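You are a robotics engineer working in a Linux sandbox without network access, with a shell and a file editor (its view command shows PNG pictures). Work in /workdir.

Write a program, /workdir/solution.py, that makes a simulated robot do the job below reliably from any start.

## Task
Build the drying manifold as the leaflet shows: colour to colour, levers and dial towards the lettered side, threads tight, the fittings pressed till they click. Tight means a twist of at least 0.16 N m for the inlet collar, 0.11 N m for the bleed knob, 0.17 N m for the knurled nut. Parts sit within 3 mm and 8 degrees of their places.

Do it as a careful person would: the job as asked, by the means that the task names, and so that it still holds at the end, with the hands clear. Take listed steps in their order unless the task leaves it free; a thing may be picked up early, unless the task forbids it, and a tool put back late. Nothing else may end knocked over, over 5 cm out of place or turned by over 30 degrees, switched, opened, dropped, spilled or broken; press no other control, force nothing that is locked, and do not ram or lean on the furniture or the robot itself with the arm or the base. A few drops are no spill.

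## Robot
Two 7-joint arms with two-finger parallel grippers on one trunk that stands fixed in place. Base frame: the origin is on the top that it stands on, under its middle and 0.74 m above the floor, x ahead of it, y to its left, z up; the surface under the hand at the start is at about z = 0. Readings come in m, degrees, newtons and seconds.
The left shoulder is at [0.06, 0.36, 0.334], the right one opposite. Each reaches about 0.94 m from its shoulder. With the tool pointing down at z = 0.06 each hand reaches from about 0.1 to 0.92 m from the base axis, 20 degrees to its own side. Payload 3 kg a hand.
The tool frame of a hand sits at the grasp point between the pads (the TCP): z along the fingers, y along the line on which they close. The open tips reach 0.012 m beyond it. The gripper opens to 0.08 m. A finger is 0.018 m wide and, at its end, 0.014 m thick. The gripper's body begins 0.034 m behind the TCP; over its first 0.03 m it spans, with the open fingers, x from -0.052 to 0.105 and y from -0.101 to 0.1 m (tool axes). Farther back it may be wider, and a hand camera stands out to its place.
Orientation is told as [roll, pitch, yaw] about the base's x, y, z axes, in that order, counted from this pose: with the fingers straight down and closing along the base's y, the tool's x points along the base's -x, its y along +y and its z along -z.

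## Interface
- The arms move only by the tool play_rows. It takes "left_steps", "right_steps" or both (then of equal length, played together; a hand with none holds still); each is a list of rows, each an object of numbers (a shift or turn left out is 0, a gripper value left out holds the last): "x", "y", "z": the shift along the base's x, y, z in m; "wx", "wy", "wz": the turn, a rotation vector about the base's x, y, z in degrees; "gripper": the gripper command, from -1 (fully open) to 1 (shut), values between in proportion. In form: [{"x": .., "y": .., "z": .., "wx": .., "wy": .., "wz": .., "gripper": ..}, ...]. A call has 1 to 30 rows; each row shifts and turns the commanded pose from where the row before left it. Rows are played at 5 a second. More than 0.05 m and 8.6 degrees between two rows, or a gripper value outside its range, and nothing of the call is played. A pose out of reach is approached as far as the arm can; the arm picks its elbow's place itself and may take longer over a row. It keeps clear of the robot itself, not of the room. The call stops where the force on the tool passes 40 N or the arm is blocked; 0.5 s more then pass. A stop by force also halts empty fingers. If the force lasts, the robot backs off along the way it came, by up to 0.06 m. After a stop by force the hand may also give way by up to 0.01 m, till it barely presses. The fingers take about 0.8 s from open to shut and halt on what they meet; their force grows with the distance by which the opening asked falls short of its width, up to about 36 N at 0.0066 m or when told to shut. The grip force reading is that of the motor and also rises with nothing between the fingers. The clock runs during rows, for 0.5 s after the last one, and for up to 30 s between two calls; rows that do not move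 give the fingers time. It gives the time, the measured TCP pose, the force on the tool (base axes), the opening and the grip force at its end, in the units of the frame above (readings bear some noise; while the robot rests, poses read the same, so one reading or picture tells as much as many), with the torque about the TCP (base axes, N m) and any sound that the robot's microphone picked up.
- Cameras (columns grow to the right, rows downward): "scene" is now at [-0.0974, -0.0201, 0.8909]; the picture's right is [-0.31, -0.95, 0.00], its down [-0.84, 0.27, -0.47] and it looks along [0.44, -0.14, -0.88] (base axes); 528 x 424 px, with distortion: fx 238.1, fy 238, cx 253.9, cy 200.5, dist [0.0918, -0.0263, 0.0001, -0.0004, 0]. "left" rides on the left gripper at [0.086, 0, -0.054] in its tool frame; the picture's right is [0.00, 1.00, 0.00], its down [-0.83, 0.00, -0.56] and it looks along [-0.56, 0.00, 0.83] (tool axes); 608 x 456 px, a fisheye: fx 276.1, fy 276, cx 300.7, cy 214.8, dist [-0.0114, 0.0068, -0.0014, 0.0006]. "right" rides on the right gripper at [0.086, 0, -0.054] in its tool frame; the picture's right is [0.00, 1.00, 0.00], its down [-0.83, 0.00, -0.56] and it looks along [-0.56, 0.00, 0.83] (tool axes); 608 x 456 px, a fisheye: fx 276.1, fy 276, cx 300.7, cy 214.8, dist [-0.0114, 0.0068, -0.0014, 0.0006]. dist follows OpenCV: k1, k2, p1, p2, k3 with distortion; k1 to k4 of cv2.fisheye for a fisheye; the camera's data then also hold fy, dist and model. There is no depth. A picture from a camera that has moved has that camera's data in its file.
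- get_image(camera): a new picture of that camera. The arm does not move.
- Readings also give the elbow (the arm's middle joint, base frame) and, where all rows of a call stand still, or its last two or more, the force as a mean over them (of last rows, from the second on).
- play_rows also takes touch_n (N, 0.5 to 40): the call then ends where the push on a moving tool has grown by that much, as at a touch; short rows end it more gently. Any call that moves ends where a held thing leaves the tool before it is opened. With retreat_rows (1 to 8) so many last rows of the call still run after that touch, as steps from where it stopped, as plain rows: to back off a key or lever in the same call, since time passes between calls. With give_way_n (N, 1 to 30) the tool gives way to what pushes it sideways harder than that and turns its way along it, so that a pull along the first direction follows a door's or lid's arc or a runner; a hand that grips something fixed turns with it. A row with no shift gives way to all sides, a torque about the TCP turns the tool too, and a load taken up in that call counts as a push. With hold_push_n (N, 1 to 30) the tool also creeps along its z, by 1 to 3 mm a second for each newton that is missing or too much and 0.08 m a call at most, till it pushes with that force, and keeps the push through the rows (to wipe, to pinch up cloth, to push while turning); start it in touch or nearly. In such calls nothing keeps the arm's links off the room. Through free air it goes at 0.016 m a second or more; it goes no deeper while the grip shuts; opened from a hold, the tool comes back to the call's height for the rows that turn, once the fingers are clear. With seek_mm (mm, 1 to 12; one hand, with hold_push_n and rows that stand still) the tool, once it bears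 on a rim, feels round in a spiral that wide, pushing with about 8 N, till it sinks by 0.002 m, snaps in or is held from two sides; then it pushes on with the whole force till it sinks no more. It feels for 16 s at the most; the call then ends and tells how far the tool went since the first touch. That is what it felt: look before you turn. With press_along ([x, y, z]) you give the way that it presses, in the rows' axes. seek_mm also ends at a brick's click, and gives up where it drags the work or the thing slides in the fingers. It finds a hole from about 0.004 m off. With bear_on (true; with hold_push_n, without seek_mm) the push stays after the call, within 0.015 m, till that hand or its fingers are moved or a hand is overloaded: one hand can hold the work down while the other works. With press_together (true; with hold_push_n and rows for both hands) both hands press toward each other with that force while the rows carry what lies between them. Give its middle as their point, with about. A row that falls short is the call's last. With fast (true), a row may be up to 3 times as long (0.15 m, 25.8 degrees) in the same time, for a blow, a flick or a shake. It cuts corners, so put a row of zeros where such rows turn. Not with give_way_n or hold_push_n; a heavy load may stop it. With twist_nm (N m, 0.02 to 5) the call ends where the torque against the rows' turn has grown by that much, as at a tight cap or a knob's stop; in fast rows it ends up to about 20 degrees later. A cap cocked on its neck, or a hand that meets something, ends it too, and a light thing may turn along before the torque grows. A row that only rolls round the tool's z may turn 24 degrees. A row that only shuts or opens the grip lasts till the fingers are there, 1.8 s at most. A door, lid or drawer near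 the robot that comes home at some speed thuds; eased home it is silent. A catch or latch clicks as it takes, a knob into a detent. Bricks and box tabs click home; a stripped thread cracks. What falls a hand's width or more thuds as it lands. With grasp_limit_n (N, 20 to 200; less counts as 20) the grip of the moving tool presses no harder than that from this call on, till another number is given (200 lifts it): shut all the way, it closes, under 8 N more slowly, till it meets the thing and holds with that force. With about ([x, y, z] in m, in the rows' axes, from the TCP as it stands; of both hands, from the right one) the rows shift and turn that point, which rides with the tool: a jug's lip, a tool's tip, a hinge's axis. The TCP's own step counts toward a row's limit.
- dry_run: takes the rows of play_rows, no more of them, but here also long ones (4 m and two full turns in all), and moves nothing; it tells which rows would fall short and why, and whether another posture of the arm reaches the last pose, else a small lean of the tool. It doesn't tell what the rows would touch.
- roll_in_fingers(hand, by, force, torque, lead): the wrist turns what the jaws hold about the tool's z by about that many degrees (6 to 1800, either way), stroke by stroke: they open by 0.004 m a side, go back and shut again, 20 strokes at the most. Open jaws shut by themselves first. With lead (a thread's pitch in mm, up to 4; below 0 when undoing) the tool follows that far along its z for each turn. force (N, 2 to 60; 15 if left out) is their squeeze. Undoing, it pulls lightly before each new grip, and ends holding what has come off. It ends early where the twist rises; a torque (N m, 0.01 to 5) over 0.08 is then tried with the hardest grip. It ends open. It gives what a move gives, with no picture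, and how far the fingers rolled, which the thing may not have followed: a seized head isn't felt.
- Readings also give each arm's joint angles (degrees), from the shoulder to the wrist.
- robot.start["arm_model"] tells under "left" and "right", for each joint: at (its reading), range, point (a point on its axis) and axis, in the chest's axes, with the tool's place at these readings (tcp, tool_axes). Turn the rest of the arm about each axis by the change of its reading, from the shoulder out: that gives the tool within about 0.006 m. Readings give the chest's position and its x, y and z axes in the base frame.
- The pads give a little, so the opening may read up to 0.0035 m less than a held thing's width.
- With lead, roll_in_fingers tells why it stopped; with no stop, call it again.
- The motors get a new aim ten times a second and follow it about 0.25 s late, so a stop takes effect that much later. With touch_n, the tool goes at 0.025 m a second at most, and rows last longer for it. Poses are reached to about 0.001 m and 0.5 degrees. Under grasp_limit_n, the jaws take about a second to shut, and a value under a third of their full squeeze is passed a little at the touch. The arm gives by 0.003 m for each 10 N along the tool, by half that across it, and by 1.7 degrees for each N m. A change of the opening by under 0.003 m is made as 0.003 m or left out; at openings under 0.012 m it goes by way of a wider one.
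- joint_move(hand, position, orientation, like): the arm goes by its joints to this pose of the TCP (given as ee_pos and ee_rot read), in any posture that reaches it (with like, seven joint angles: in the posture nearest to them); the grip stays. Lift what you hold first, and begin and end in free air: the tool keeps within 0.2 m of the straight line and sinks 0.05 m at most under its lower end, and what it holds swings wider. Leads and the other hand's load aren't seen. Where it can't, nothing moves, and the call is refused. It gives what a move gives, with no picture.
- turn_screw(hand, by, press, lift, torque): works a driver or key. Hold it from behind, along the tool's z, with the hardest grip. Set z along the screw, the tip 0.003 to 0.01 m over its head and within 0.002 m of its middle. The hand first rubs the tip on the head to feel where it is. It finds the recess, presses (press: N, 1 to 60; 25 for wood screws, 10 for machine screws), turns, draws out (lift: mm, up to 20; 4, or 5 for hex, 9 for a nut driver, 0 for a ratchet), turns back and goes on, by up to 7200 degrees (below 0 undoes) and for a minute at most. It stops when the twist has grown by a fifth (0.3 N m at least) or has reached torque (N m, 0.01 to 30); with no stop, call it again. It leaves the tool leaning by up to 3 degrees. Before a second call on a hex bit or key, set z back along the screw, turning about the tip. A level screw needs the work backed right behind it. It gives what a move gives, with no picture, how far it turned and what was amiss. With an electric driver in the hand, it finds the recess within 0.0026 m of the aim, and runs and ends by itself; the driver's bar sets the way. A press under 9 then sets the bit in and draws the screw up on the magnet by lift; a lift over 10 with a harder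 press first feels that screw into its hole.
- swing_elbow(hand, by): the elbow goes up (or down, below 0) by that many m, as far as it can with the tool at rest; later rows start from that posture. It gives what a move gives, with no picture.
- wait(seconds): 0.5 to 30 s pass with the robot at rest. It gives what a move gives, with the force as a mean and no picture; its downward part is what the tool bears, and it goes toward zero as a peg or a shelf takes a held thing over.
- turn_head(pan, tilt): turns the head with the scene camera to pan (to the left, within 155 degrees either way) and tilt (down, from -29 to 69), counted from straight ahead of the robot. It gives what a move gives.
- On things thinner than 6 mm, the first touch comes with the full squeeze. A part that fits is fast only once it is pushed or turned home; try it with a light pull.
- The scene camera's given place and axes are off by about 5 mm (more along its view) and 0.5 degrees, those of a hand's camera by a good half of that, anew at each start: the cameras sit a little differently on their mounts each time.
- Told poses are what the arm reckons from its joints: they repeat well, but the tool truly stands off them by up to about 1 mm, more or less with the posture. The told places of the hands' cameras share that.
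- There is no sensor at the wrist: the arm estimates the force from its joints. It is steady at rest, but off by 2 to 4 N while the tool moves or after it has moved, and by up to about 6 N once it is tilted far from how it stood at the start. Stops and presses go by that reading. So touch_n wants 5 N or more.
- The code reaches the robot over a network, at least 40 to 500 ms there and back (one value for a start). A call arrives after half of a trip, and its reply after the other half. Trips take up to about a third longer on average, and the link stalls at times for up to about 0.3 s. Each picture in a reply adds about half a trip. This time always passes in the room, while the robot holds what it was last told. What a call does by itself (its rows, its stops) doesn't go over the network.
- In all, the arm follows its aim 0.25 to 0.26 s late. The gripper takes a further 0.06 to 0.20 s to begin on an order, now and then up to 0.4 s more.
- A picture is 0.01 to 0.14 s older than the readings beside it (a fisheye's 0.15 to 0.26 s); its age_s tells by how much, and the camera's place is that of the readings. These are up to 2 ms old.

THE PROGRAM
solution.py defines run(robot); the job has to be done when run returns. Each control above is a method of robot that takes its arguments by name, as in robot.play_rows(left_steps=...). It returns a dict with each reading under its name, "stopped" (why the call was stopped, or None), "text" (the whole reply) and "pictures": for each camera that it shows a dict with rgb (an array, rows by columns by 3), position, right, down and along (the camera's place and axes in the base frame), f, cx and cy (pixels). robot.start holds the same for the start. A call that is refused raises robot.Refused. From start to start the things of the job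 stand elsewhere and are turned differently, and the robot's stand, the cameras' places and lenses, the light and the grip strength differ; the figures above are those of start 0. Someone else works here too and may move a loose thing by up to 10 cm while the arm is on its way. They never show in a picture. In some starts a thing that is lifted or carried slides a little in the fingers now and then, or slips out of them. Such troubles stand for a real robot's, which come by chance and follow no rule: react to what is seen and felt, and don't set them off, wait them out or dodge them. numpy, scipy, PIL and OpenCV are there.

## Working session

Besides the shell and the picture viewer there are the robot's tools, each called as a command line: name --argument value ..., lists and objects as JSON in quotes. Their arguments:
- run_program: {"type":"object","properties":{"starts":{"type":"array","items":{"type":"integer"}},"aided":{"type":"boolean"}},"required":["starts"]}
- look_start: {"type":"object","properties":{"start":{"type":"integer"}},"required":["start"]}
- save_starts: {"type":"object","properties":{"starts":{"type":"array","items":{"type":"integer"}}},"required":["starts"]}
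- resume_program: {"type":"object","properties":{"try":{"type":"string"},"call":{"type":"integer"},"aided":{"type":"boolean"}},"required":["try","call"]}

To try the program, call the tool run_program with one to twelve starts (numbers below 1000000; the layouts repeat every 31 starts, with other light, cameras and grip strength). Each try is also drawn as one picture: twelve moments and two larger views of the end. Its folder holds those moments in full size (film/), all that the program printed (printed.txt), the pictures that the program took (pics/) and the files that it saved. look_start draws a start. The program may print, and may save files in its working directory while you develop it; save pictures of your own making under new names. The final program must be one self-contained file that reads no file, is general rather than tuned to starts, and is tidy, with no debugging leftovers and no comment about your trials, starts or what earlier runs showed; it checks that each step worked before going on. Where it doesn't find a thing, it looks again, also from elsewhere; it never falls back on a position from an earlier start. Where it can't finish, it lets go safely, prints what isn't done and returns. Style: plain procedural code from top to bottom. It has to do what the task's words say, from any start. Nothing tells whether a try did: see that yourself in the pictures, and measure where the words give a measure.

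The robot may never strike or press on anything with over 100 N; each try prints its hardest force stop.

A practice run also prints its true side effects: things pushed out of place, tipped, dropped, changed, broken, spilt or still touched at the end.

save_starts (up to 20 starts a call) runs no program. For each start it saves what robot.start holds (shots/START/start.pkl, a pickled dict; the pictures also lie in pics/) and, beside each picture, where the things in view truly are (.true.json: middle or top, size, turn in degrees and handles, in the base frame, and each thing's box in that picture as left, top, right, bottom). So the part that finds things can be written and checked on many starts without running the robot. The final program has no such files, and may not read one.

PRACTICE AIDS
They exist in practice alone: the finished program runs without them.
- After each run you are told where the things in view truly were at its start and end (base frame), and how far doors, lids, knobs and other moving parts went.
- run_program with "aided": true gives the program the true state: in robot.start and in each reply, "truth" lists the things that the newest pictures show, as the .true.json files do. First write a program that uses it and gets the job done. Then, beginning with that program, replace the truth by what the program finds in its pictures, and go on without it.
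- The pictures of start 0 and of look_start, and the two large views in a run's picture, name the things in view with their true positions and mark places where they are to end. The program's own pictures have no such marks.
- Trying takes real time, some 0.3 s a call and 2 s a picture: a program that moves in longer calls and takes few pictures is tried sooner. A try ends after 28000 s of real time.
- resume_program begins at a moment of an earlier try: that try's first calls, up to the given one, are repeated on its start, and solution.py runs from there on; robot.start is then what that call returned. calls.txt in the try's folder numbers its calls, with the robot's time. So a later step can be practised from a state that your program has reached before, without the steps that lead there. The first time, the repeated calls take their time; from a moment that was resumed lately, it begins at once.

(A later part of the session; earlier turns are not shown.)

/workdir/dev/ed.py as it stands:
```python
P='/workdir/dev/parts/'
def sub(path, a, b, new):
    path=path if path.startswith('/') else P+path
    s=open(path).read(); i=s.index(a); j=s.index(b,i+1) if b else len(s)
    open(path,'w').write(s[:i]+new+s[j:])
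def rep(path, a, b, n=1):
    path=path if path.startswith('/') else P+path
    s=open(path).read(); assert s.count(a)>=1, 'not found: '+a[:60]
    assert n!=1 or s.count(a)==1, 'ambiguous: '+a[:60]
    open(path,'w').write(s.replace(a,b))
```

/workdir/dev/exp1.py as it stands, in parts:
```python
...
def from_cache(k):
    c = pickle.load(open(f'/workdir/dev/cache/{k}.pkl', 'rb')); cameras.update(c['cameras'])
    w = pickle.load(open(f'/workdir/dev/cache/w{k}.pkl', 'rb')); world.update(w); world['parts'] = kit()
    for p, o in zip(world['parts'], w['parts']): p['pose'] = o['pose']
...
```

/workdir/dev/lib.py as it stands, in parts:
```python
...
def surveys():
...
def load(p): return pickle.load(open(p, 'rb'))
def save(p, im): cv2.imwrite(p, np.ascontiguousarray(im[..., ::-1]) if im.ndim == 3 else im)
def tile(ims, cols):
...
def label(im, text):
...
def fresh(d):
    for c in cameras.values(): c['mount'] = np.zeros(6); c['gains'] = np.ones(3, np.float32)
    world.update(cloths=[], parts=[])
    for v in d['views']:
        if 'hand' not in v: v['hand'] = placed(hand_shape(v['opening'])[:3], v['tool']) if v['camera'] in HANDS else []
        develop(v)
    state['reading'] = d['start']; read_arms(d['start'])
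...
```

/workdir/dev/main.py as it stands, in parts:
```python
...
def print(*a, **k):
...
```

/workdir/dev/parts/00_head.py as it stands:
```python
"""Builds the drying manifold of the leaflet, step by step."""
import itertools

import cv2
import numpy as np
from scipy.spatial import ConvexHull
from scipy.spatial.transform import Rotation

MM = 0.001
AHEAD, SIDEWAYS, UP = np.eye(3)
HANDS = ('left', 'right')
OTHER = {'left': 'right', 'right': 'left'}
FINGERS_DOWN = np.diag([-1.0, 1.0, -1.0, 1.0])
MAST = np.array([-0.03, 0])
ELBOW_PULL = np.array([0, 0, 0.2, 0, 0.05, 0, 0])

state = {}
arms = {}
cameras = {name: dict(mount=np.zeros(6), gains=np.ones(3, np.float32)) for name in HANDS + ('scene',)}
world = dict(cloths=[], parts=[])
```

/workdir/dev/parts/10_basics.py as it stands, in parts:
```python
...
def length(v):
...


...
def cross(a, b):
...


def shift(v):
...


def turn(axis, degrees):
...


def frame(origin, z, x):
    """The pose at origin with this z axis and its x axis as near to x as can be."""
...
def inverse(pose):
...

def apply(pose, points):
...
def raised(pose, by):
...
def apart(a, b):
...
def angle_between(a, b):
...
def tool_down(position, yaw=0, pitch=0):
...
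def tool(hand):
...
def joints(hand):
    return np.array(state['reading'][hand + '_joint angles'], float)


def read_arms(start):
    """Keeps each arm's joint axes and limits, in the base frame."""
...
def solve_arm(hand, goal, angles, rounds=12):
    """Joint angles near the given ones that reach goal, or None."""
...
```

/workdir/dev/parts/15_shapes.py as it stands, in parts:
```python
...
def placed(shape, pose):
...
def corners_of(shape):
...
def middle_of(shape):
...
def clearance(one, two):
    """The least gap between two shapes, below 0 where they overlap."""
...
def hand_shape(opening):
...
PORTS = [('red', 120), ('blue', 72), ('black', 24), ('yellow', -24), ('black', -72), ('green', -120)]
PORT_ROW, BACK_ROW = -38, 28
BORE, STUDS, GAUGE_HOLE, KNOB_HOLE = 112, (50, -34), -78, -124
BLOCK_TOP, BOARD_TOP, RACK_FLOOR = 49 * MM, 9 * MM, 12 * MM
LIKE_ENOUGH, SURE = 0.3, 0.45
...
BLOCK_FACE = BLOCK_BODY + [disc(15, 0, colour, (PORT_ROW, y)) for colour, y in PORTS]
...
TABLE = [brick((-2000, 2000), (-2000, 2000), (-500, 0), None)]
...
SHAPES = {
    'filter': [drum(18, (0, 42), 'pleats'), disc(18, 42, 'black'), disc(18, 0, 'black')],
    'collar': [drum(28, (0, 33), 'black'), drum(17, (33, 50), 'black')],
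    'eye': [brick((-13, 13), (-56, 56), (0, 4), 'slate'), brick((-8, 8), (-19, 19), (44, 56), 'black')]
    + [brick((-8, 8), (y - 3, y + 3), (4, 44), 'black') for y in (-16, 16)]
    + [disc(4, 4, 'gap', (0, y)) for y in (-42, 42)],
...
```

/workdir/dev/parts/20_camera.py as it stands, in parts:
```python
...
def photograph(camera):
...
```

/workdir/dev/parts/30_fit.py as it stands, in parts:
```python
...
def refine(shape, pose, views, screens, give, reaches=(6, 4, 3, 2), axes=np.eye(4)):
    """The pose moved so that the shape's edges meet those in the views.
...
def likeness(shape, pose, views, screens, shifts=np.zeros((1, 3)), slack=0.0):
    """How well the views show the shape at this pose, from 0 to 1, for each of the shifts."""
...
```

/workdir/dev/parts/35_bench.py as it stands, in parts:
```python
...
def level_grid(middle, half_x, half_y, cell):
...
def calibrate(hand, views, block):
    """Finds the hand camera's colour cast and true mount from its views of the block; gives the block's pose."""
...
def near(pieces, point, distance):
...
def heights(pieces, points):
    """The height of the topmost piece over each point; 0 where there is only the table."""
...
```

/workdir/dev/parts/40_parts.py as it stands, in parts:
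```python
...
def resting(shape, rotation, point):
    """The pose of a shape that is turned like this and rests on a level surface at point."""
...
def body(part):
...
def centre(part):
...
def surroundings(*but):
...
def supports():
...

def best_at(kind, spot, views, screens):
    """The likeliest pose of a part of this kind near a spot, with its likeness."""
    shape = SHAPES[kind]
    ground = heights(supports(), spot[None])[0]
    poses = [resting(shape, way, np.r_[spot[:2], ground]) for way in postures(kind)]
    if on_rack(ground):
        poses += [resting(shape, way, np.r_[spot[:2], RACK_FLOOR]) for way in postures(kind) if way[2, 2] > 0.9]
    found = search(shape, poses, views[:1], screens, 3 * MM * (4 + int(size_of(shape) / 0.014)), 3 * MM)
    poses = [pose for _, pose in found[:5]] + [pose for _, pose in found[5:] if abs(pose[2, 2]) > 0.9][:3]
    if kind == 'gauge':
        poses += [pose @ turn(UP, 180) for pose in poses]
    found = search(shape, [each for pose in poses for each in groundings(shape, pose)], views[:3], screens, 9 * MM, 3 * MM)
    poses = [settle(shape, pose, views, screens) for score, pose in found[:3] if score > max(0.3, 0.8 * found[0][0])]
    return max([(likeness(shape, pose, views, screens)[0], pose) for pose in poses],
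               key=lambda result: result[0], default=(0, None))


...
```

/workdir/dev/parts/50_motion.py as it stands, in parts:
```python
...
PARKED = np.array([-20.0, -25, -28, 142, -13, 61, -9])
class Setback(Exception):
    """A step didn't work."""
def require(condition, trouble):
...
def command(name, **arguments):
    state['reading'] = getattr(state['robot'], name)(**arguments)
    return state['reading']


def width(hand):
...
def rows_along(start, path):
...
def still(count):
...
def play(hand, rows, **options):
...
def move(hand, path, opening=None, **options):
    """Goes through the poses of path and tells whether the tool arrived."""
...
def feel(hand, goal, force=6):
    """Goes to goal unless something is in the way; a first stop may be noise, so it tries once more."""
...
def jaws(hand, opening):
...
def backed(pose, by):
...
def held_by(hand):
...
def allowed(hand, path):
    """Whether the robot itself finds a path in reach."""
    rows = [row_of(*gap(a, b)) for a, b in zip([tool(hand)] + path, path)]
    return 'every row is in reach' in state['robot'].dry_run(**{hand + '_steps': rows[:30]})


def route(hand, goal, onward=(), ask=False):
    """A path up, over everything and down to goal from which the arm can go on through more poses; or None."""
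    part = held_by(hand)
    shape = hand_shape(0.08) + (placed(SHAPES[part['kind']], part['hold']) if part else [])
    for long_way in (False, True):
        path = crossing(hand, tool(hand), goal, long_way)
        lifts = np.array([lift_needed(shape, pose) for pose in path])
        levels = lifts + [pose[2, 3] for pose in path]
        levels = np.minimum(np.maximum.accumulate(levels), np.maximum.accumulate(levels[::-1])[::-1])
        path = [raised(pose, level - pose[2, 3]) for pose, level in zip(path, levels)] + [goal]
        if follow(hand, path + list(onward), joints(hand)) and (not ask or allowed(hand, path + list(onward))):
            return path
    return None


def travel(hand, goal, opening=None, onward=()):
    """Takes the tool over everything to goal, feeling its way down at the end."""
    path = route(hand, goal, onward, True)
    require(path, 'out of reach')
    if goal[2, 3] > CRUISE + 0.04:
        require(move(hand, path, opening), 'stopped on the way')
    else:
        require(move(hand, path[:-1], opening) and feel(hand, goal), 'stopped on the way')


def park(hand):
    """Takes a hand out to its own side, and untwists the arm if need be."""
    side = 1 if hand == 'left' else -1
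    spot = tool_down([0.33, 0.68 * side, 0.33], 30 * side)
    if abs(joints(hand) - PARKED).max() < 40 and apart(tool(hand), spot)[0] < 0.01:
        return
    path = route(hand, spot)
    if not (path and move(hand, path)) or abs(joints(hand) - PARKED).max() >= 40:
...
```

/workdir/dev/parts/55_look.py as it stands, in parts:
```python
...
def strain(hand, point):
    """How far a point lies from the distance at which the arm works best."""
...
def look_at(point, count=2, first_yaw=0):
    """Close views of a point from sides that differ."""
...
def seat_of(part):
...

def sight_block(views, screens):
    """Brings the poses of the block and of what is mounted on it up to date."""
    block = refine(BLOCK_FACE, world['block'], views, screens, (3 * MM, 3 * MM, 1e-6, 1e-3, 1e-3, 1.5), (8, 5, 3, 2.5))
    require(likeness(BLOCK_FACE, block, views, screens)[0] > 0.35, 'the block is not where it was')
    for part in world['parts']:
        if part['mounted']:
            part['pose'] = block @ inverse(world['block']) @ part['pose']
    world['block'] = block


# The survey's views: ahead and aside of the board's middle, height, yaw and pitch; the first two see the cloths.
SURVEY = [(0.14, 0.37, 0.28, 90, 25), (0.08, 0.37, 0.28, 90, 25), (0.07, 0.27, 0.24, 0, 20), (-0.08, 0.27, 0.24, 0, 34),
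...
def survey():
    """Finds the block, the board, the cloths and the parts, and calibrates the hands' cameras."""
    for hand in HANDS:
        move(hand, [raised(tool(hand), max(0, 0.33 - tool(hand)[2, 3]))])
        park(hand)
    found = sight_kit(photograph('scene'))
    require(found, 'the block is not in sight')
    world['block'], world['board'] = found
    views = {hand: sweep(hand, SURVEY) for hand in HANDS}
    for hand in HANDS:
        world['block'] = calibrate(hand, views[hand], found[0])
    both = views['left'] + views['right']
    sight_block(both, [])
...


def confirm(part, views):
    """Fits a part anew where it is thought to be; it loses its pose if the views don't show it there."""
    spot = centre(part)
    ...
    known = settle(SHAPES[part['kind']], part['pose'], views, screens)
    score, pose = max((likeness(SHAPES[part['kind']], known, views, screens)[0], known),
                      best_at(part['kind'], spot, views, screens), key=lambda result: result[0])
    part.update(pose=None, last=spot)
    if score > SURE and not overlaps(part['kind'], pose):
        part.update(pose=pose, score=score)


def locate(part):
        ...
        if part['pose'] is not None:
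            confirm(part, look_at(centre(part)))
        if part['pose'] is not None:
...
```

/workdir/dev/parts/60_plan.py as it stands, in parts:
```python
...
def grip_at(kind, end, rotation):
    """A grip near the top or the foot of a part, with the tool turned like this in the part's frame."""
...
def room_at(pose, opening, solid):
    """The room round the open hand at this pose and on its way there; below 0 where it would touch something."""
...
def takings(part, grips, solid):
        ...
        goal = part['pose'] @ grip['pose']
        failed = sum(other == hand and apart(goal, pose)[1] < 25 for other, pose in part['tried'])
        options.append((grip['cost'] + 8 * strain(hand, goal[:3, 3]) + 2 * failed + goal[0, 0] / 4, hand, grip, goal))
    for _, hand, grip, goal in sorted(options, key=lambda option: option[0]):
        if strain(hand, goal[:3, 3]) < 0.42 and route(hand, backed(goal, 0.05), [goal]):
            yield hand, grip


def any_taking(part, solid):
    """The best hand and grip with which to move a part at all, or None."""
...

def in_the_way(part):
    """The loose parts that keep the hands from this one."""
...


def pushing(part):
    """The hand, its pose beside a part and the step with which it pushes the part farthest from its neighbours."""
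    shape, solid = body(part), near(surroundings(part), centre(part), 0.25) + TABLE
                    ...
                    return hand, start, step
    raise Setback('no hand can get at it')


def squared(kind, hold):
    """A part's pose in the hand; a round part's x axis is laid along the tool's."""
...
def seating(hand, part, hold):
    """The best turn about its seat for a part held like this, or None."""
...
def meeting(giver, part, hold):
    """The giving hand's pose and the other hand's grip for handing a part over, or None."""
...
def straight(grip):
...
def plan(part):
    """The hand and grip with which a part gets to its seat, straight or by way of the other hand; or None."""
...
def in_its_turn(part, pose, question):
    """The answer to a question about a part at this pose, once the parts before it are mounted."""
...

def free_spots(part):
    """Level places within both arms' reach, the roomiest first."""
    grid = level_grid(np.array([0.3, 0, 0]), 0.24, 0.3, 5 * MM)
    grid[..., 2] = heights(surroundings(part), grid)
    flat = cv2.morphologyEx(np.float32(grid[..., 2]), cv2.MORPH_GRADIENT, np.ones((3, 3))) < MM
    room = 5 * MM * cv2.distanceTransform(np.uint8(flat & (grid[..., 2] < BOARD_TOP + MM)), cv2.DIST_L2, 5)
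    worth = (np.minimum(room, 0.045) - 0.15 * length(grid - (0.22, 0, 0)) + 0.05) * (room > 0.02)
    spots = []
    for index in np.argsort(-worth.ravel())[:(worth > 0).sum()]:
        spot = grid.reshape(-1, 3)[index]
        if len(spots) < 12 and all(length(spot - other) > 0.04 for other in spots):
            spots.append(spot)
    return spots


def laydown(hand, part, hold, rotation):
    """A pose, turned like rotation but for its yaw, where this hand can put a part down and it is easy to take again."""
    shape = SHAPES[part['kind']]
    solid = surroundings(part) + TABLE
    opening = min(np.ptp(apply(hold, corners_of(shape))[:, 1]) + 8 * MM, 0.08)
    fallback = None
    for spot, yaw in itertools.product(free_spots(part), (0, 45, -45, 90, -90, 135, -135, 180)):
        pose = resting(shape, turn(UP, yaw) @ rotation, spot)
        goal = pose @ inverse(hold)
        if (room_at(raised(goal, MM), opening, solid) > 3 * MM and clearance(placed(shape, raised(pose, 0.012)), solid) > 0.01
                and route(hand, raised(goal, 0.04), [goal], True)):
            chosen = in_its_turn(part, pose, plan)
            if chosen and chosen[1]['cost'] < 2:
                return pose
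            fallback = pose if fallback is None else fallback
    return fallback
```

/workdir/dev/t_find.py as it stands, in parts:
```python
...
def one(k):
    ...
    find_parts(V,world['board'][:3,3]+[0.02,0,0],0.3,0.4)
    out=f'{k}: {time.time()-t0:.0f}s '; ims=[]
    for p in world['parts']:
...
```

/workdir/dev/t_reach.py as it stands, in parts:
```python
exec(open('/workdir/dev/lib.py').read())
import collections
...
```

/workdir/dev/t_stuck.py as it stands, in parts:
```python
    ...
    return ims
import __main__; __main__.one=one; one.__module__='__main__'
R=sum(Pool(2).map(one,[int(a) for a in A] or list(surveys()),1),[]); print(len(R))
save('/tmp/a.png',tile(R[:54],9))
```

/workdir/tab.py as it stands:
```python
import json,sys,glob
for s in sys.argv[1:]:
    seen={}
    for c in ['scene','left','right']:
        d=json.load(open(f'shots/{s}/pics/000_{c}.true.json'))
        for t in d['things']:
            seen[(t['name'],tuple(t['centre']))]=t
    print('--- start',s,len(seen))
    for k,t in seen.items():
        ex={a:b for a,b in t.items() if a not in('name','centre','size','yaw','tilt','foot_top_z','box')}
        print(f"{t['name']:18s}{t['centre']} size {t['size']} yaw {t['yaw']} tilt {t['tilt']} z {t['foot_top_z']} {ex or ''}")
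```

```bash
cd /workdir && cat > dev/parts/70_work.py <<'EOF'


# ---------------------------------------------------------------- handling

def gripping(hand, across):
    return -4 * MM < width(hand) - across < 2 * MM


def carry(hand, goal, onward=()):
    travel(hand, goal, None, onward)
    require(gripping(hand, held_by(hand)['width']), 'it left the fingers')


def take(hand, part, grip):
    """Shuts the fingers on a resting part, after a last look from just above it."""
    shape, pose = SHAPES[part['kind']], part['pose']
    goal = pose @ grip['pose']
    again = any(apart(goal, earlier)[0] < 0.02 for _, earlier in part['tried'])
    part['tried'].append((hand, goal))
    park(OTHER[hand])
    travel(hand, backed(goal, 0.05), grip['opening'], [goal])
    views, screens = [photograph(hand)], near(surroundings(part), centre(part), 0.12)
    seen = refine(shape, pose, views, screens, (2 * MM, 2 * MM, 1e-6, 1e-3, 1e-3, 3), (5, 3, 2))
    if likeness(shape, seen, views, screens)[0] > 0.2:
        pose, goal = seen, seen @ grip['pose']
    else:
        require(again, 'it is no longer there')
    feel(hand, backed(goal, 0.035))
    require(feel(hand, goal), 'the fingers met something')
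    move(hand, [goal], touch_n=6)
    jaws(hand, 0)
    if not gripping(hand, grip['width']):
        world['misses'] += [centre(part)] * (width(hand) < 2 * MM)
        jaws(hand, grip['opening'])
        raise Setback('the fingers did not close on it')
    hold = inverse(tool(hand)) @ pose
    hold[1, 3] = inverse(grip['pose'])[1, 3]
    part.update(hand=hand, hold=hold, width=grip['width'], last=centre(part), rested=pose, pose=None)


def pick(hand, part, grip):
    take(hand, part, grip)
    move(hand, [raised(tool(hand), 0.04)])
    require(gripping(hand, grip['width']), 'it left the fingers')


def release(part):
    """Opens the fingers a little and draws the hand back."""
    hand = part['hand']
    pose = tool(hand) @ part['hold']
    jaws(hand, min(part['width'] + 9 * MM, 0.08))
    part.update(hand=None, pose=pose)
    move(hand, [backed(tool(hand), 0.05)])


def put_down(part):
    hand = part['hand']
    pose = laydown(hand, part, part['hold'], shift(-part['rested'][:3, 3]) @ part['rested'])
    require(pose is not None, 'no place to put it down')
    goal = pose @ inverse(part['hold'])
    carry(hand, raised(goal, 0.04), [goal])
    feel(hand, raised(goal, 5 * MM))
    move(hand, [raised(goal, -MM)], touch_n=5)
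    release(part)


def push(part, hand, start, step):
    """Pushes a part that no grip reaches towards the open, with the side of the shut fingers."""
    part['tried'].append((hand, start))
    park(OTHER[hand])
    travel(hand, backed(start, 0.05), 0, [start, shift(step) @ start])
    feel(hand, backed(start, 0.03))
    require(feel(hand, start), 'the fingers met something')
    feel(hand, shift(step) @ start, 7)
    part['pose'] = shift(0.8 * (tool(hand) - start)[:3, 3]) @ part['pose']
    eased = shift(-0.1 * step) @ tool(hand)
    move(hand, [eased, backed(eased, 0.05)])


def free(part):
    """Moves a part into the open; if no hand gets at it, moves a neighbour away or pushes the part out."""
    first, stroke = way_out(part)
    if stroke:
        push(part, *stroke)
        return
    if first is not part:
        locate(first)
    taking = any_taking(first, surroundings(first))
    require(taking, 'no hand can get at it')
    pick(taking[0], first, taking[1])
    put_down(first)


def regard(part, views, give):
    """Corrects the pose of a part in the fingers, which can slide and turn only between their faces."""
    at = tool(part['hand'])
    pose = at @ part['hold']
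    hands = [each for hand in HANDS for each in placed(hand_shape(width(hand)), tool(hand))[:2]]
    axes = frame(pose[:3, 3], pose[:3, 2], cross(at[:3, 1], pose[:3, 2]))
    pose = refine(SHAPES[part['kind']], pose, views, hands, give, (8, 6, 4, 3, 2), axes)
    part['hold'] = inverse(at) @ pose
    return likeness(SHAPES[part['kind']], pose, views, hands)[0]


def hand_over(part):
    """Passes a part that is held by its foot to the other hand, which takes it by its top."""
    giver, taker = part['hand'], OTHER[part['hand']]
    found = meeting(giver, part, part['hold'])
    require(found, 'the hands cannot meet')
    give, grip = found
    carry(giver, give, [backed(give, 0.06)])
    meet = give @ part['hold'] @ grip['pose']
    travel(taker, backed(meet, 0.12), grip['width'] + 0.012, [meet])
    require(move(taker, [backed(meet, 0.05)]), 'the hands cannot meet')
    regard(part, [photograph(taker), photograph(giver)], (3 * MM, MM, 3 * MM, 1, 6, 10))
    pose = tool(giver) @ part['hold']
    move(taker, [backed(pose @ grip['pose'], 0.03)])
    require(feel(taker, pose @ grip['pose'], 8), 'the hands cannot meet')
    move(taker, [pose @ grip['pose']], touch_n=8)
    hold = inverse(tool(taker)) @ pose
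    jaws(taker, 0)
    if not gripping(taker, grip['width']):
        jaws(taker, grip['width'] + 0.012)
        move(taker, [backed(meet, 0.12)])
        raise Setback('the other hand did not close on it')
    jaws(giver, part['width'] + 0.012)
    hold[1, 3] = 0
    part.update(hand=taker, hold=hold, width=grip['width'], rested=np.eye(4))
    move(giver, [backed(tool(giver), 0.06)])
    park(giver)


def fetch(part):
    """Gets a part into a hand, held by its top."""
    for _ in range(6):
        locate(part)
        chosen = plan(part)
        if chosen:
            pick(chosen[0], part, chosen[1])
            if not straight(chosen[1]):
                hand_over(part)
            return
        free(part)
    raise Setback('no hand can get at it')


def prepare(part):
    """Moves a part into the open now if it would be hard to take in its turn."""
    for _ in range(5):
        if part['pose'] is not None and part['score'] > SURE and in_its_turn(part, part['pose'], easy_to_take):
            return
        locate(part)
        if in_its_turn(part, part['pose'], easy_to_take):
            return
        free(part)


# ---------------------------------------------------------------- mounting

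# How far above its seat (mm) each part meets the rim, and how far where it rests once it has gone in.
ENTRIES = {'filter': (24, 0), 'collar': (26, 6), 'eye': (21, 0), 'nut': (17, 8), 'knob': (12, 9)}
PUSH_FIT = (13, 5)
# Each thread's pitch (mm), the twist (N m) that it is given, and how far (mm) the fingers squeeze past its width.
THREADS = {'collar': (2, 0.3, 3), 'nut': (1, 0.27, 8), 'knob': (1.4, 0.25, 3)}


def rise(part):
    """How far the held part's foot is above its seat."""
    return (tool(part['hand']) @ part['hold'])[2, 3] - seat_of(part)[2, 3]


def bear_down(hand, force):
    """Presses along the tool till it sinks no more."""
    for _ in range(4):
        before = tool(hand)[2, 3]
        play(hand, still(5), hold_push_n=force)
        if before - tool(hand)[2, 3] < 3 * MM:
            return


def seated_parts(*but):
    return [each for part in world['parts'] if part['seater'] and part['pose'] is not None
            and not any(part is other for other in but) for each in body(part)]


def enter(part):
    """Lowers the held part into its place, feeling for it where it lands on the rim."""
    hand, kind = part['hand'], part['kind']
    rim, rest = np.array(ENTRIES.get(kind, PUSH_FIT)) * MM
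    spin = seating(hand, part, part['hold'])
    require(spin is not None, 'its seat is out of reach')
    for reach in (4, 6, 8):
        part['hold'] = squared(kind, part['hold'])
        goal = seat_of(part) @ turn(UP, spin) @ inverse(part['hold'])
        carry(hand, raised(goal, 0.105 - seat_of(part)[2, 3]), [goal])
        views = [photograph(hand)]
        sight_block(views, seated_parts() + placed(SHAPES[kind], tool(hand) @ part['hold']))
        regard(part, views, (0.3 * MM, 0.1 * MM, 0.5 * MM, 0.1, 0.5, 10))
        part['hold'] = squared(kind, part['hold'])
        goal = seat_of(part) @ turn(UP, spin) @ inverse(part['hold'])
        feel(hand, raised(goal, rim + 5 * MM))
        move(hand, [raised(goal, -2 * MM)], touch_n=6)
        bear_down(hand, 7)
        if rise(part) > (rim + rest) / 2:
            play(hand, still(10), hold_push_n=8, seek_mm=reach)
        require(gripping(hand, part['width']), 'it left the fingers')
        if rise(part) < (rim + rest) / 2:
            part['seater'] = hand
            return
    raise Setback('it did not go in')


def twist_on(hand):
    return state['reading'][hand + '_moment'][2]


def screw(part):
    """Turns a threaded part in short strokes, which clear its neighbours, and tells whether it got tight."""
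    hand, neutral = part['hand'], tool(part['hand'])
    pitch, twist, squeeze = THREADS[part['kind']]
    shut, wide = ([{'gripper': 1 - (part['width'] + extra * MM) / 0.04}] for extra in (-squeeze, 6))
    forth, back = [{'wz': -20.0}] * 4, [{'wz': 20.0}] * 4

    def wind(angle):
        play(hand, wide + rows_along(tool(hand), [frame(tool(hand)[:3, 3], -UP, neutral[:3, 0]) @ turn(UP, angle)]))

    play(hand, forth[:2], twist_nm=twist)
    for _ in range(24):
        sink = [{'z': -float(np.clip(rise(part) / 2, 0, pitch * MM * 80 / 360))}]
        if play(hand, (wide + back + sink + shut + forth) * 2, twist_nm=twist)['stopped'] or rise(part) < MM / 2:
            wind(-20)
            jaws(hand, 0)
            slack = twist_on(hand)
            if play(hand, [{'wz': -2.0}] * 20, twist_nm=twist)['stopped'] and twist_on(hand) - slack > 0.8 * twist:
                return True
            wind(40)
    return False


def press(part):
    """Presses a fitting home and tells whether it got there."""
    for force in (28, 30, 30):
        if state['clicks'] == part['clicks']:
            play(part['hand'], still(10), hold_push_n=force)
    return state['clicks'] > part['clicks']


def inspect(hand, part):
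    """Fits the height and the turn of a part in its seat to a view from just above it."""
    shape, views = SHAPES[part['kind']], [photograph(hand)]
    sight_block(views, seated_parts())
    screens = near(surroundings(part), seat_of(part)[:3, 3], 0.12)
    pose = frame(seat_of(part)[:3, 3], UP, part['pose'][:3, 0])
    levels = np.arange(0, 0.013, MM)[:, None] * UP
    pose = shift(levels[likeness(shape, pose, views, screens, levels).argmax()]) @ pose
    part['pose'] = refine(shape, pose, views, screens, (0.3 * MM, 0.3 * MM, 2 * MM, 0.01, 0.01, 8), (4, 3, 2))
    return likeness(shape, part['pose'], views, screens)[0]


def mount(part):
    kind = part['kind']
    if part['seater']:
        grip = grip_at(kind, 'top', frame(0 * UP, -UP, inverse(part['hold'])[:3, 0]))
        take(part['seater'], part, dict(grip, opening=grip['width'] + 9 * MM))
    else:
        fetch(part)
        part['clicks'] = state['clicks']
        enter(part)
    home = screw(part) if kind in THREADS else kind in ENTRIES or press(part)
    release(part)
    inspect(part['seater'], part)
    require(home, 'it is not home')
    part.update(pose=frame(seat_of(part)[:3, 3], UP, part['pose'][:3, 0]), mounted=True)


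def recover():
    """Lets go of what a hand still holds, where that is safe, and takes the hands away."""
    for hand in HANDS:
        part = held_by(hand)
        if part and part['seater']:
            release(part)
        elif part and not gripping(hand, part['width']):
            part.update(hand=None, last=tool(hand)[:3, 3] * (1, 1, 0) + UP * 0.02)
    for hand in sorted(HANDS, key=lambda hand: held_by(hand) is not None):
        if held_by(hand):
            put_down(held_by(hand))
        else:
            move(hand, [backed(tool(hand), 0.03)])
        park(hand)


def persist(name, action, *arguments):
    """Tries a step till it works, a few times at most, and tells whether it did."""
    for attempt in range(7):
        try:
            if attempt > 0:
                recover()
            if attempt == 4:
                survey()
            action(*arguments)
            return True
        except Exception as trouble:
            print(f'{name}: {trouble}')
    return False


def kit():
    """The parts in the leaflet's order, each with its seat in the block's frame; x points to the lettered side."""
    steps = [('filter', BACK_ROW, BORE, -16), ('collar', BACK_ROW, BORE, 0), ('eye', BACK_ROW, np.mean(STUDS), 0)]
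    steps += [('nut', BACK_ROW, y, 4) for y in STUDS]
    steps += [('knob', BACK_ROW, KNOB_HOLE, -12), ('gauge', BACK_ROW, GAUGE_HOLE, -13)]
    steps += [('stopper', PORT_ROW, y, -13) for colour, y in PORTS if colour == 'black']
    steps += [(f'{colour} {name}', PORT_ROW, y, z) for name, z in (('valve', -13), ('tail', 22))
              for colour, y in PORTS if colour != 'black']
    return [dict(kind=kind, seat=shift(np.array(place) * MM) @ turn(UP, 180), pose=None, last=None, hand=None,
                 seater=None, mounted=False, tried=[]) for kind, *place in steps]


def run(robot):
    state.update(robot=robot, reading=robot.start, clicks=0)
    read_arms(robot.start)
    world.update(parts=kit(), cloths=[], misses=[])
    if persist('survey', survey):
        for part in world['parts']:
            if not persist(part['kind'], prepare, part):
                persist('letting go', recover)
        for part in world['parts']:
            if not persist(part['kind'], mount, part):
                break
    persist('letting go', recover)
    missing = [part['kind'] for part in world['parts'] if not part['mounted']]
    print('Not done: ' + ', '.join(missing) if missing else 'The manifold is built.')
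EOF
python - <<'EOF'
exec(open('/workdir/dev/ed.py').read())
rep('00_head.py', "world = dict(cloths=[], parts=[])", "world = {}")
rep('50_motion.py', """    state['reading'] = getattr(state['robot'], name)(**arguments)
""", """    state['reading'] = getattr(state['robot'], name)(**arguments)
    state['clicks'] += any(sound in str(state['reading'].get('heard')) for sound in ('snap', 'click'))
""")
rep('40_parts.py', """def best_at(kind""", '''def belief(kind, pose, views, screens):
    """A find's likeness, less where it lies on the block or where the fingers have closed on nothing."""
    middle = apply(pose, middle_of(SHAPES[kind]))
    odd = heights(supports(), middle[None])[0] > BLOCK_TOP - MM or any(length(middle - miss) < 0.01 for miss in world['misses'])
    return likeness(SHAPES[kind], pose, views, screens)[0] - 0.15 * odd


def best_at(kind''')
rep('40_parts.py', "max([(likeness(shape, pose, views, screens)[0], pose) for pose in poses],\n               key=lambda result: result[0], default=(0, None))", "max([(belief(kind, pose, views, screens), pose) for pose in poses], key=lambda result: result[0], default=(0, None))")
rep('55_look.py', "def confirm(part, views):", "def confirm(part, views, enough):")
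rep('55_look.py', "(likeness(SHAPES[part['kind']], known, views, screens)[0], known)", "(belief(part['kind'], known, views, screens), known)")
rep('55_look.py', "if score > SURE and", "if score > enough and")
rep('55_look.py', "confirm(part, look_at(centre(part)))", "confirm(part, look_at(centre(part), 2, 15 * search_round), SURE - 0.04 * search_round)")
sub('55_look.py', "def sight_block", "# The survey's views", '''def place_block(block):
    """Notes the block's pose; what sits in it goes along."""
    for part in world['parts']:
        if part['seater'] and part['pose'] is not None:
            part['pose'] = block @ inverse(world['block']) @ part['pose']
    world['block'] = block


def sight_block(views, screens):
    block = refine(BLOCK_FACE, world['block'], views, screens, (3 * MM, 3 * MM, 1e-6, 1e-3, 1e-3, 1.5), (8, 5, 3, 2.5))
    require(likeness(BLOCK_FACE, block, views, screens)[0] > 0.35, 'the block is not where it was')
    place_block(block)


''')
rep('55_look.py', "    world['block'], world['board'] = found\n", "    place_block(found[0])\n    world['board'] = found[1]\n")
rep('55_look.py', "world['block'] = calibrate(hand, views[hand], found[0])", "place_block(calibrate(hand, views[hand], found[0]))")
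# planning
rep('60_plan.py', """        failed = sum(other == hand and apart(goal, pose)[1] < 25 for other, pose in part['tried'])
        options.append((grip['cost'] + 8 * strain(hand, goal[:3, 3]) + 2 * failed + goal[0, 0] / 4, hand, grip, goal))
    for _, hand, grip, goal in sorted(options, key=lambda option: option[0]):
        if strain(hand, goal[:3, 3]) < 0.42 and route""", """        cost = grip['cost'] + sum(1 + 4 * (other == hand and apart(goal, pose)[1] < 25)
                                  for other, pose in part['tried'] if apart(goal, pose)[0] < 0.025)
        options.append((cost + 8 * strain(hand, goal[:3, 3]) + goal[0, 0] / 4, hand, dict(grip, cost=cost), goal))
    for _, hand, grip, goal in sorted(options, key=lambda option: option[0]):
        if grip['cost'] < 15 and strain(hand, goal[:3, 3]) < 0.42 and route""")
sub('60_plan.py', "def in_the_way", "def pushing", '''def neighbours(part):
    """The loose parts round this one; first those that are near and tall."""
    loose = [other for other in world['parts'] if other is not part and other['pose'] is not None and not other['seater']]
    return sorted((other for other in loose if length(centre(other) - centre(part)) < 0.14),
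                  key=lambda other: length(centre(other) - centre(part)) - 2 * centre(other)[2])[:4]


def in_the_way(part):
    """The loose parts that keep the hands from this one."""
    others = neighbours(part)
    for count in range(1, len(others) + 1):
        taking = any_taking(part, surroundings(part, *others[:count]))
        if taking:
            goal = part['pose'] @ taking[1]['pose']
            return [other for other in others[:count] if room_at(goal, taking[1]['opening'], body(other)) < 3 * MM]
    return []


''')
rep('60_plan.py', """    raise Setback('no hand can get at it')


def squared""", '''    return None


def way_out(part):
    """The part to move first so as to free this one, with the push for it if it is not to be taken."""
    if any_taking(part, surroundings(part)):
        return part, None
    for other in in_the_way(part):
        if any_taking(other, surroundings(other)):
            return other, None
    stroke = pushing(part)
    if stroke:
        return part, stroke
    for other in neighbours(part):
        if any_taking(other, surroundings(other)):
            return other, None
    raise Setback('no hand can get at it')


def squared''')
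rep('60_plan.py', "pushes the part farthest from its neighbours.", "pushes the part farthest from its neighbours; or None.")
sub('60_plan.py', "def free_spots", None, '''def free_spots(part):
    """Level places within both arms' reach, the roomiest first."""
    grid = level_grid(np.array([0.36, 0, 0]), 0.2, 0.3, 5 * MM)
    grid[..., 2] = heights(surroundings(part), grid)
    flat = cv2.morphologyEx(np.float32(grid[..., 2]), cv2.MORPH_GRADIENT, np.ones((3, 3))) < MM
    room = 5 * MM * cv2.distanceTransform(np.uint8(flat & (grid[..., 2] < BOARD_TOP + MM)), cv2.DIST_L2, 5)
    worth = (np.minimum(room, 0.045) - 0.15 * length(grid - (0.26, 0, 0)) + 0.05) * (room > 0.02)
    spots = []
    for index in np.argsort(-worth.ravel())[:(worth > 0).sum()]:
        spot = grid.reshape(-1, 3)[index]
        if len(spots) < 12 and all(length(spot - other) > 0.04 for other in spots):
            spots.append(spot)
    return spots


def laydown(hand, part, hold, rotation):
    """A pose, turned like rotation but for its yaw, where this hand can put a part down and it is easy to take again."""
    shape = SHAPES[part['kind']]
    solid = surroundings(part) + TABLE
    opening = min(np.ptp(apply(hold, corners_of(shape))[:, 1]) + 8 * MM, 0.08)
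    options = []
    for spot, yaw in itertools.product(free_spots(part), (0, 90, -90, 180, 45, -45, 135, -135)):
        pose = resting(shape, turn(UP, yaw) @ rotation, spot)
        goal = pose @ inverse(hold)
        if (room_at(raised(goal, MM), opening, solid) > 3 * MM and clearance(placed(shape, raised(pose, 0.012)), solid) > 0.01
                and route(hand, raised(goal, 0.04), [goal], True)):
            chosen = in_its_turn(part, pose, plan)
            options.append((chosen[1]['cost'] if chosen else 99, pose))
            if options[-1][0] < 2 or len(options) == 16:
                break
    return min(options, key=lambda option: option[0], default=(0, None))[1]
''')
EOF
cat > dev/t_plan.py <<'EOF'
exec(open('/workdir/dev/lib.py').read())
from multiprocessing import Pool
class Fake:
    Refused=KeyError
    def dry_run(self,**k): return {'every row is in reach':1}
def put(hand,pose):
    q=solve_arm(hand,pose,PARKED)
    r=state['reading']; r[hand+'_ee_pos']=pose[:3,3]; r[hand+'_ee_rot']=Rotation.from_matrix((pose@inverse(FINGERS_DOWN))[:3,:3]).as_euler('xyz',degrees=True); r[hand+'_joint angles']=q
def setup(k):
    d=load(surveys()[k]); state.update(reading=d['start'],robot=Fake()); read_arms(d['start'])
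    w=load(f'/workdir/dev/cache/w{k}.pkl'); world.update(w); world['parts']=kit(); world['misses']=[]
    for p,o in zip(world['parts'],w['parts']): p['pose']=o['pose']; p['score']=1
    for h,s in (('left',1),('right',-1)): put(h,tool_down([0.33,0.68*s,0.33],30*s))
def desc(p,c):
    g=c[1]; return f"{c[0][0]}{g['end'][0]}{angle_between((p['pose']@g['pose'])[:3,2],-UP):.0f}/{(g['opening']-g['width'])*1000:.0f}"
def topview(p,half=.11,cell=.0011):
    c=centre(p); g=level_grid(c,half,half,cell); h=heights(surroundings(p),g); m=heights(body(p),g)>0
    im=cv2.applyColorMap(np.uint8(np.clip(h*2500,0,255)),cv2.COLORMAP_JET)[...,::-1].copy(); im[m]=255
    return np.ascontiguousarray(im[::-1,::-1])
name=lambda p:''.join(w[:3] for w in p['kind'].split())
out=[]
def locate(p): pass
def pick(h,p,g):
    out.append(f"[{name(p)} {h[0]}{g['end'][0]}{g['cost']:.0f}]"); p.update(hand=h,hold=inverse(g['pose']),rested=p['pose'],pose=None)
def put_down(p):
    h=p['hand']; p['hand']=None; pose=laydown(h,p,p['hold'],shift(-p['rested'][:3,3])@p['rested'])
    if pose is None: out.append('NOPLACE'); pose=p['rested']
    p['pose']=pose
def push(p,h,start,step): out.append(f'<push {name(p)}>'); p['pose']=shift(0.8*step)@p['pose']
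def one(k):
    setup(k); t0=time.time(); out[:]=[f'{k}:']; ims=[]
    def stuck(p): out.append(f'**{name(p)} STUCK**'); ims.append(label(topview(p),f"{k} {name(p)} {centre(p)[:2]}"))
    for p in world['parts']:
        if p['pose'] is None: out.append(f'?{name(p)}'); continue
        try: prepare(p)
        except Setback: stuck(p)
    out.append('|')
    for p in world['parts']:
        if p['pose'] is not None:
            try:
                for _ in range(6):
                    c=plan(p)
                    if c: break
                    free(p)
                require(c,'')
                if c[1]['cost']>5: out.append(f"({name(p)} {c[1]['cost']:.0f})")
            except Setback: stuck(p)
        p.update(pose=seat_of(p),mounted=True,seater='left')
    print(*out,f'{time.time()-t0:.0f}s',flush=True)
    return ims
if __name__=='__main__':
    R=sum(Pool(2).map(one,[int(a) for a in sys.argv[1:]] or list(surveys()),1),[])
    if R: save('/tmp/a.png',tile(R[:40],6))
EOF
sed -i "s/world.update(cloths=\[\], parts=\[\])/world.update(cloths=[], parts=[], misses=[])/" dev/lib.py
export OMP_NUM_THREADS=1 OPENBLAS_NUM_THREADS=1; timeout 570 python dev/t_plan.py
```

```text
1: [sto la9] [greval la4] [yeltai ra6] [redtai ra11] | [sto ra3] [redval ra3] [blutai la5] 49s
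0: [sto la9] <push greval> | [nut lt1] [nut lt0] [kno rt1] [gau ra6] [sto rf1] [redval ra3] [yelval la3] [greval lf1] [redtai rt4] [blutai ra4] [yeltai rt2] [gretai rt0] 67s
2: [redtai ra8] | [nut lt1] [gau ra3] [sto lt0] (sto 6) [bluval la3] [blutai ra3] [yeltai ra4] [gretai rt1] 47s
3: <push sto> [gretai ra7] | [kno rt1] [gau ra3] [sto la4] [redval ra4] [yelval la3] [greval lt3] [blutai ra5] 49s
4: [bluval ra4] | [nut lt1] [nut lt1] [kno rt1] [sto la7] [greval la4] [redtai ra5] [yeltai rt0] [gretai rt2] 54s
5: [sto rf2] [redtai ra4] | [kno rt1] [gau rf3] [sto la5] [redval la4] [bluval la6] (yelval 6) [blutai rt0] [yeltai ra4] 62s
7: **kno STUCK** [gau ra6] [sto ra3] [redtai ra7] | **kno STUCK** [redval ra5] [yelval la3] [greval la6] [gretai ra3] 79s
8: [col lt0] [bluval la6] | [nut lt3] [nut lt4] [kno rt1] [sto la3] [sto la3] [redval ra4] [redtai rt3] [yeltai rt0] [gretai ra6] 73s
6: <push sto> [fil lt0] [col lt0] [sto ra9] <push yeltai> <push yeltai> [blutai rt1] [gau rf0] [gretai ra7] | [eye lf0] NOPLACE [eye lf0] NOPLACE [eye lf0] NOPLACE [eye lf0] NOPLACE [eye lf0] NOPLACE [eye lf0] NOPLACE **eye STUCK** [nut rt2] [nut rt4] [sto rt1] [bluval rf0] [yelval lf0] [greval lt5] **yeltai STUCK** 183s
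9: | [nut lt1] [nut lt1] [yelval ra4] [redtai ra4] [blutai rt4] [yeltai ra6] [gretai ra3] 46s
11: [sto ra10] | [fil lt3] [gau ra5] [sto la6] (redval 5) [yelval la4] [greval la4] [yeltai ra7] 44s
10: [redtai ra6] [gau ra5] [greval ra9] | [nut lt4] [sto lt4] [bluval la5] [yeltai ra6] [gretai rf1] 94s
12: [redtai ra10] | [nut lt1] [kno rt1] [gau rf1] [sto ra3] [redval ra4] [greval lt2] [blutai ra6] [yeltai ra3] [gretai rt4] 64s
13: [redtai ra5] [yeltai rf1] | [nut lt1] [nut rt2] [sto la6] [blutai ra5] [gretai ra5] 80s
```

```bash
cd /workdir
export OMP_NUM_THREADS=1 OPENBLAS_NUM_THREADS=1
cat > /tmp/p.py <<'EOF'
import cProfile,pstats
exec(open('/workdir/dev/t_plan.py').read().split("if __name__")[0])
pr=cProfile.Profile(); pr.enable(); R=one(7); pr.disable()
pstats.Stats(pr).sort_stats('cumtime').print_stats(28)
save('/tmp/a.png',tile(R,6))
EOF
python /tmp/p.py 2>&1 | cut -c1-150 | grep -v "^$" | head -50
```

```text
7: **kno STUCK** [gau ra6] [sto ra3] [redtai ra7] | **kno STUCK** [redval ra5] [yelval la3] [greval la6] [gretai ra3] 102s
         43122968 function calls (43122786 primitive calls) in 102.177 seconds
   Ordered by: cumulative time
   List reduced from 365 to 28 due to restriction <28>
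   ncalls  tottime  percall  cumtime  percall filename:lineno(function)
        1    0.002    0.002  102.177  102.177 <string>:30(one)
       46    0.029    0.001   82.544    1.794 /workdir/dev/parts/60_plan.py:94(any_taking)
      164    0.128    0.001   80.105    0.488 /workdir/dev/parts/60_plan.py:80(takings)
  282/179    0.004    0.000   78.339    0.438 {built-in method builtins.next}
    44381    1.162    0.000   76.670    0.002 /workdir/dev/parts/60_plan.py:63(fitted)
    99842    0.517    0.000   72.035    0.001 /workdir/dev/parts/15_shapes.py:68(clearance)
   199684   25.708    0.000   70.935    0.000 /workdir/dev/parts/15_shapes.py:60(separations)
       17    0.000    0.000   65.974    3.881 /workdir/dev/parts/70_work.py:147(prepare)
       35    0.001    0.000   50.227    1.435 /workdir/dev/parts/60_plan.py:225(in_its_turn)
       24    0.003    0.000   48.094    2.004 /workdir/dev/parts/60_plan.py:237(easy_to_take)
        9    0.001    0.000   47.541    5.282 /workdir/dev/parts/70_work.py:80(free)
    16688    0.178    0.000   35.703    0.002 /workdir/dev/parts/60_plan.py:55(room_at)
        9    0.003    0.000   31.529    3.503 /workdir/dev/parts/60_plan.py:151(way_out)
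   399368   26.766    0.000   26.766    0.000 {method 'reduceat' of 'numpy.ufunc' objects}
    41053    0.085    0.000   19.802    0.000 {built-in method builtins.min}
    28444    0.103    0.000   19.716    0.001 /workdir/dev/parts/60_plan.py:60(<genexpr>)
        2    0.568    0.284   10.205    5.102 /workdir/dev/parts/60_plan.py:118(pushing)
   337274    5.121    0.000    9.155    0.000 /workdir/dev/parts/15_shapes.py:26(placed)
       32    0.011    0.000    8.568    0.268 /workdir/dev/parts/60_plan.py:213(plan)
   221359    0.590    0.000    6.425    0.000 /workdir/dev/parts/15_shapes.py:35(corners_of)
      199    0.014    0.000    5.237    0.026 /workdir/dev/parts/50_motion.py:114(route)
    94824    1.110    0.000    4.553    0.000 /workdir/dev/parts/15_shapes.py:81(hand_shape)
   954299    3.918    0.000    4.189    0.000 /workdir/dev/parts/10_basics.py:46(apply)
      278    0.011    0.000    4.041    0.015 /workdir/dev/parts/10_basics.py:145(follow)
```

View /tmp/a.png

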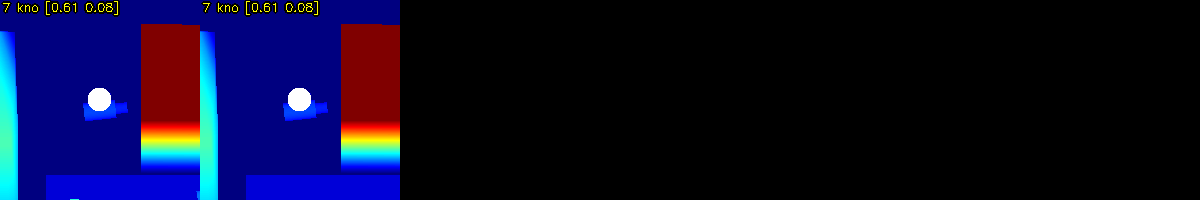

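```bash
cd /workdir && python tab.py 7 | cut -c1-150; python tab.py 6 | grep -i -E "eye|block"
```

```text
--- start 7 16
manifold block    [0.405, -0.18, 0.04] size [0.3, 0.128, 0.061] yaw -90.0 tilt 0 z [0.009, 0.07] 
pleated filter    [0.444, 0.032, 0.03] size [0.036, 0.036, 0.042] yaw -98.0 tilt 0 z [0.009, 0.051] 
hanging eye       [0.272, -0.244, 0.037] size [0.112, 0.026, 0.056] yaw 178.0 tilt 0 z [0.009, 0.065] 
inlet collar      [0.473, 0.105, 0.034] size [0.056, 0.056, 0.05] yaw -90.0 tilt 0 z [0.009, 0.059] 
knurled nut       [0.204, -0.133, 0.019] size [0.025, 0.025, 0.019] yaw 70.0 tilt 0 z [0.009, 0.028] 
knurled nut       [0.246, -0.188, 0.019] size [0.025, 0.025, 0.019] yaw 134.0 tilt 0 z [0.009, 0.028] 
bleed knob        [0.469, -0.398, 0.022] size [0.026, 0.026, 0.026] yaw 80.0 tilt 0 z [0.009, 0.035] 
pressure gauge    [0.433, -0.419, 0.018] size [0.04, 0.018, 0.065] yaw -175.0 tilt 90 z [0.009, 0.027] 
blanking stopper  [0.232, 0.116, 0.019] size [0.02, 0.02, 0.028] yaw -77.0 tilt 90 z [0.005, 0.033] 
blanking stopper  [0.506, -0.044, 0.019] size [0.02, 0.02, 0.028] yaw 11.0 tilt 90 z [0.009, 0.029] 
red valve         [0.294, 0.087, 0.018] size [0.02, 0.028, 0.048] yaw -42.0 tilt 90 z [0.006, 0.031] 
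blue valve        [0.389, 0.11, 0.036] size [0.02, 0.028, 0.048] yaw -90.0 tilt 0 z [0.012, 0.06] 
yellow valve      [0.281, -0.012, 0.017] size [0.02, 0.028, 0.048] yaw 149.0 tilt 90 z [0.003, 0.032] 
green valve       [0.603, 0.072, 0.008] size [0.02, 0.028, 0.048] yaw -173.0 tilt 90 z [-0.006, 0.023] 
red hose tail     [0.447, -0.489, 0.018] size [0.017, 0.017, 0.046] yaw -112.0 tilt 90 z [0.008, 0.027] 
blue hose tail    [0.338, -0.37, 0.035] size [0.017, 0.017, 0.046] yaw -90.0 tilt 0 z [0.012, 0.058] 
manifold block    [0.405, -0.28, 0.04] size [0.3, 0.128, 0.061] yaw -90.0 tilt 0 z [0.009, 0.07] 
hanging eye       [0.266, -0.346, 0.037] size [0.112, 0.026, 0.056] yaw 173.0 tilt 0 z [0.009, 0.065] 
```

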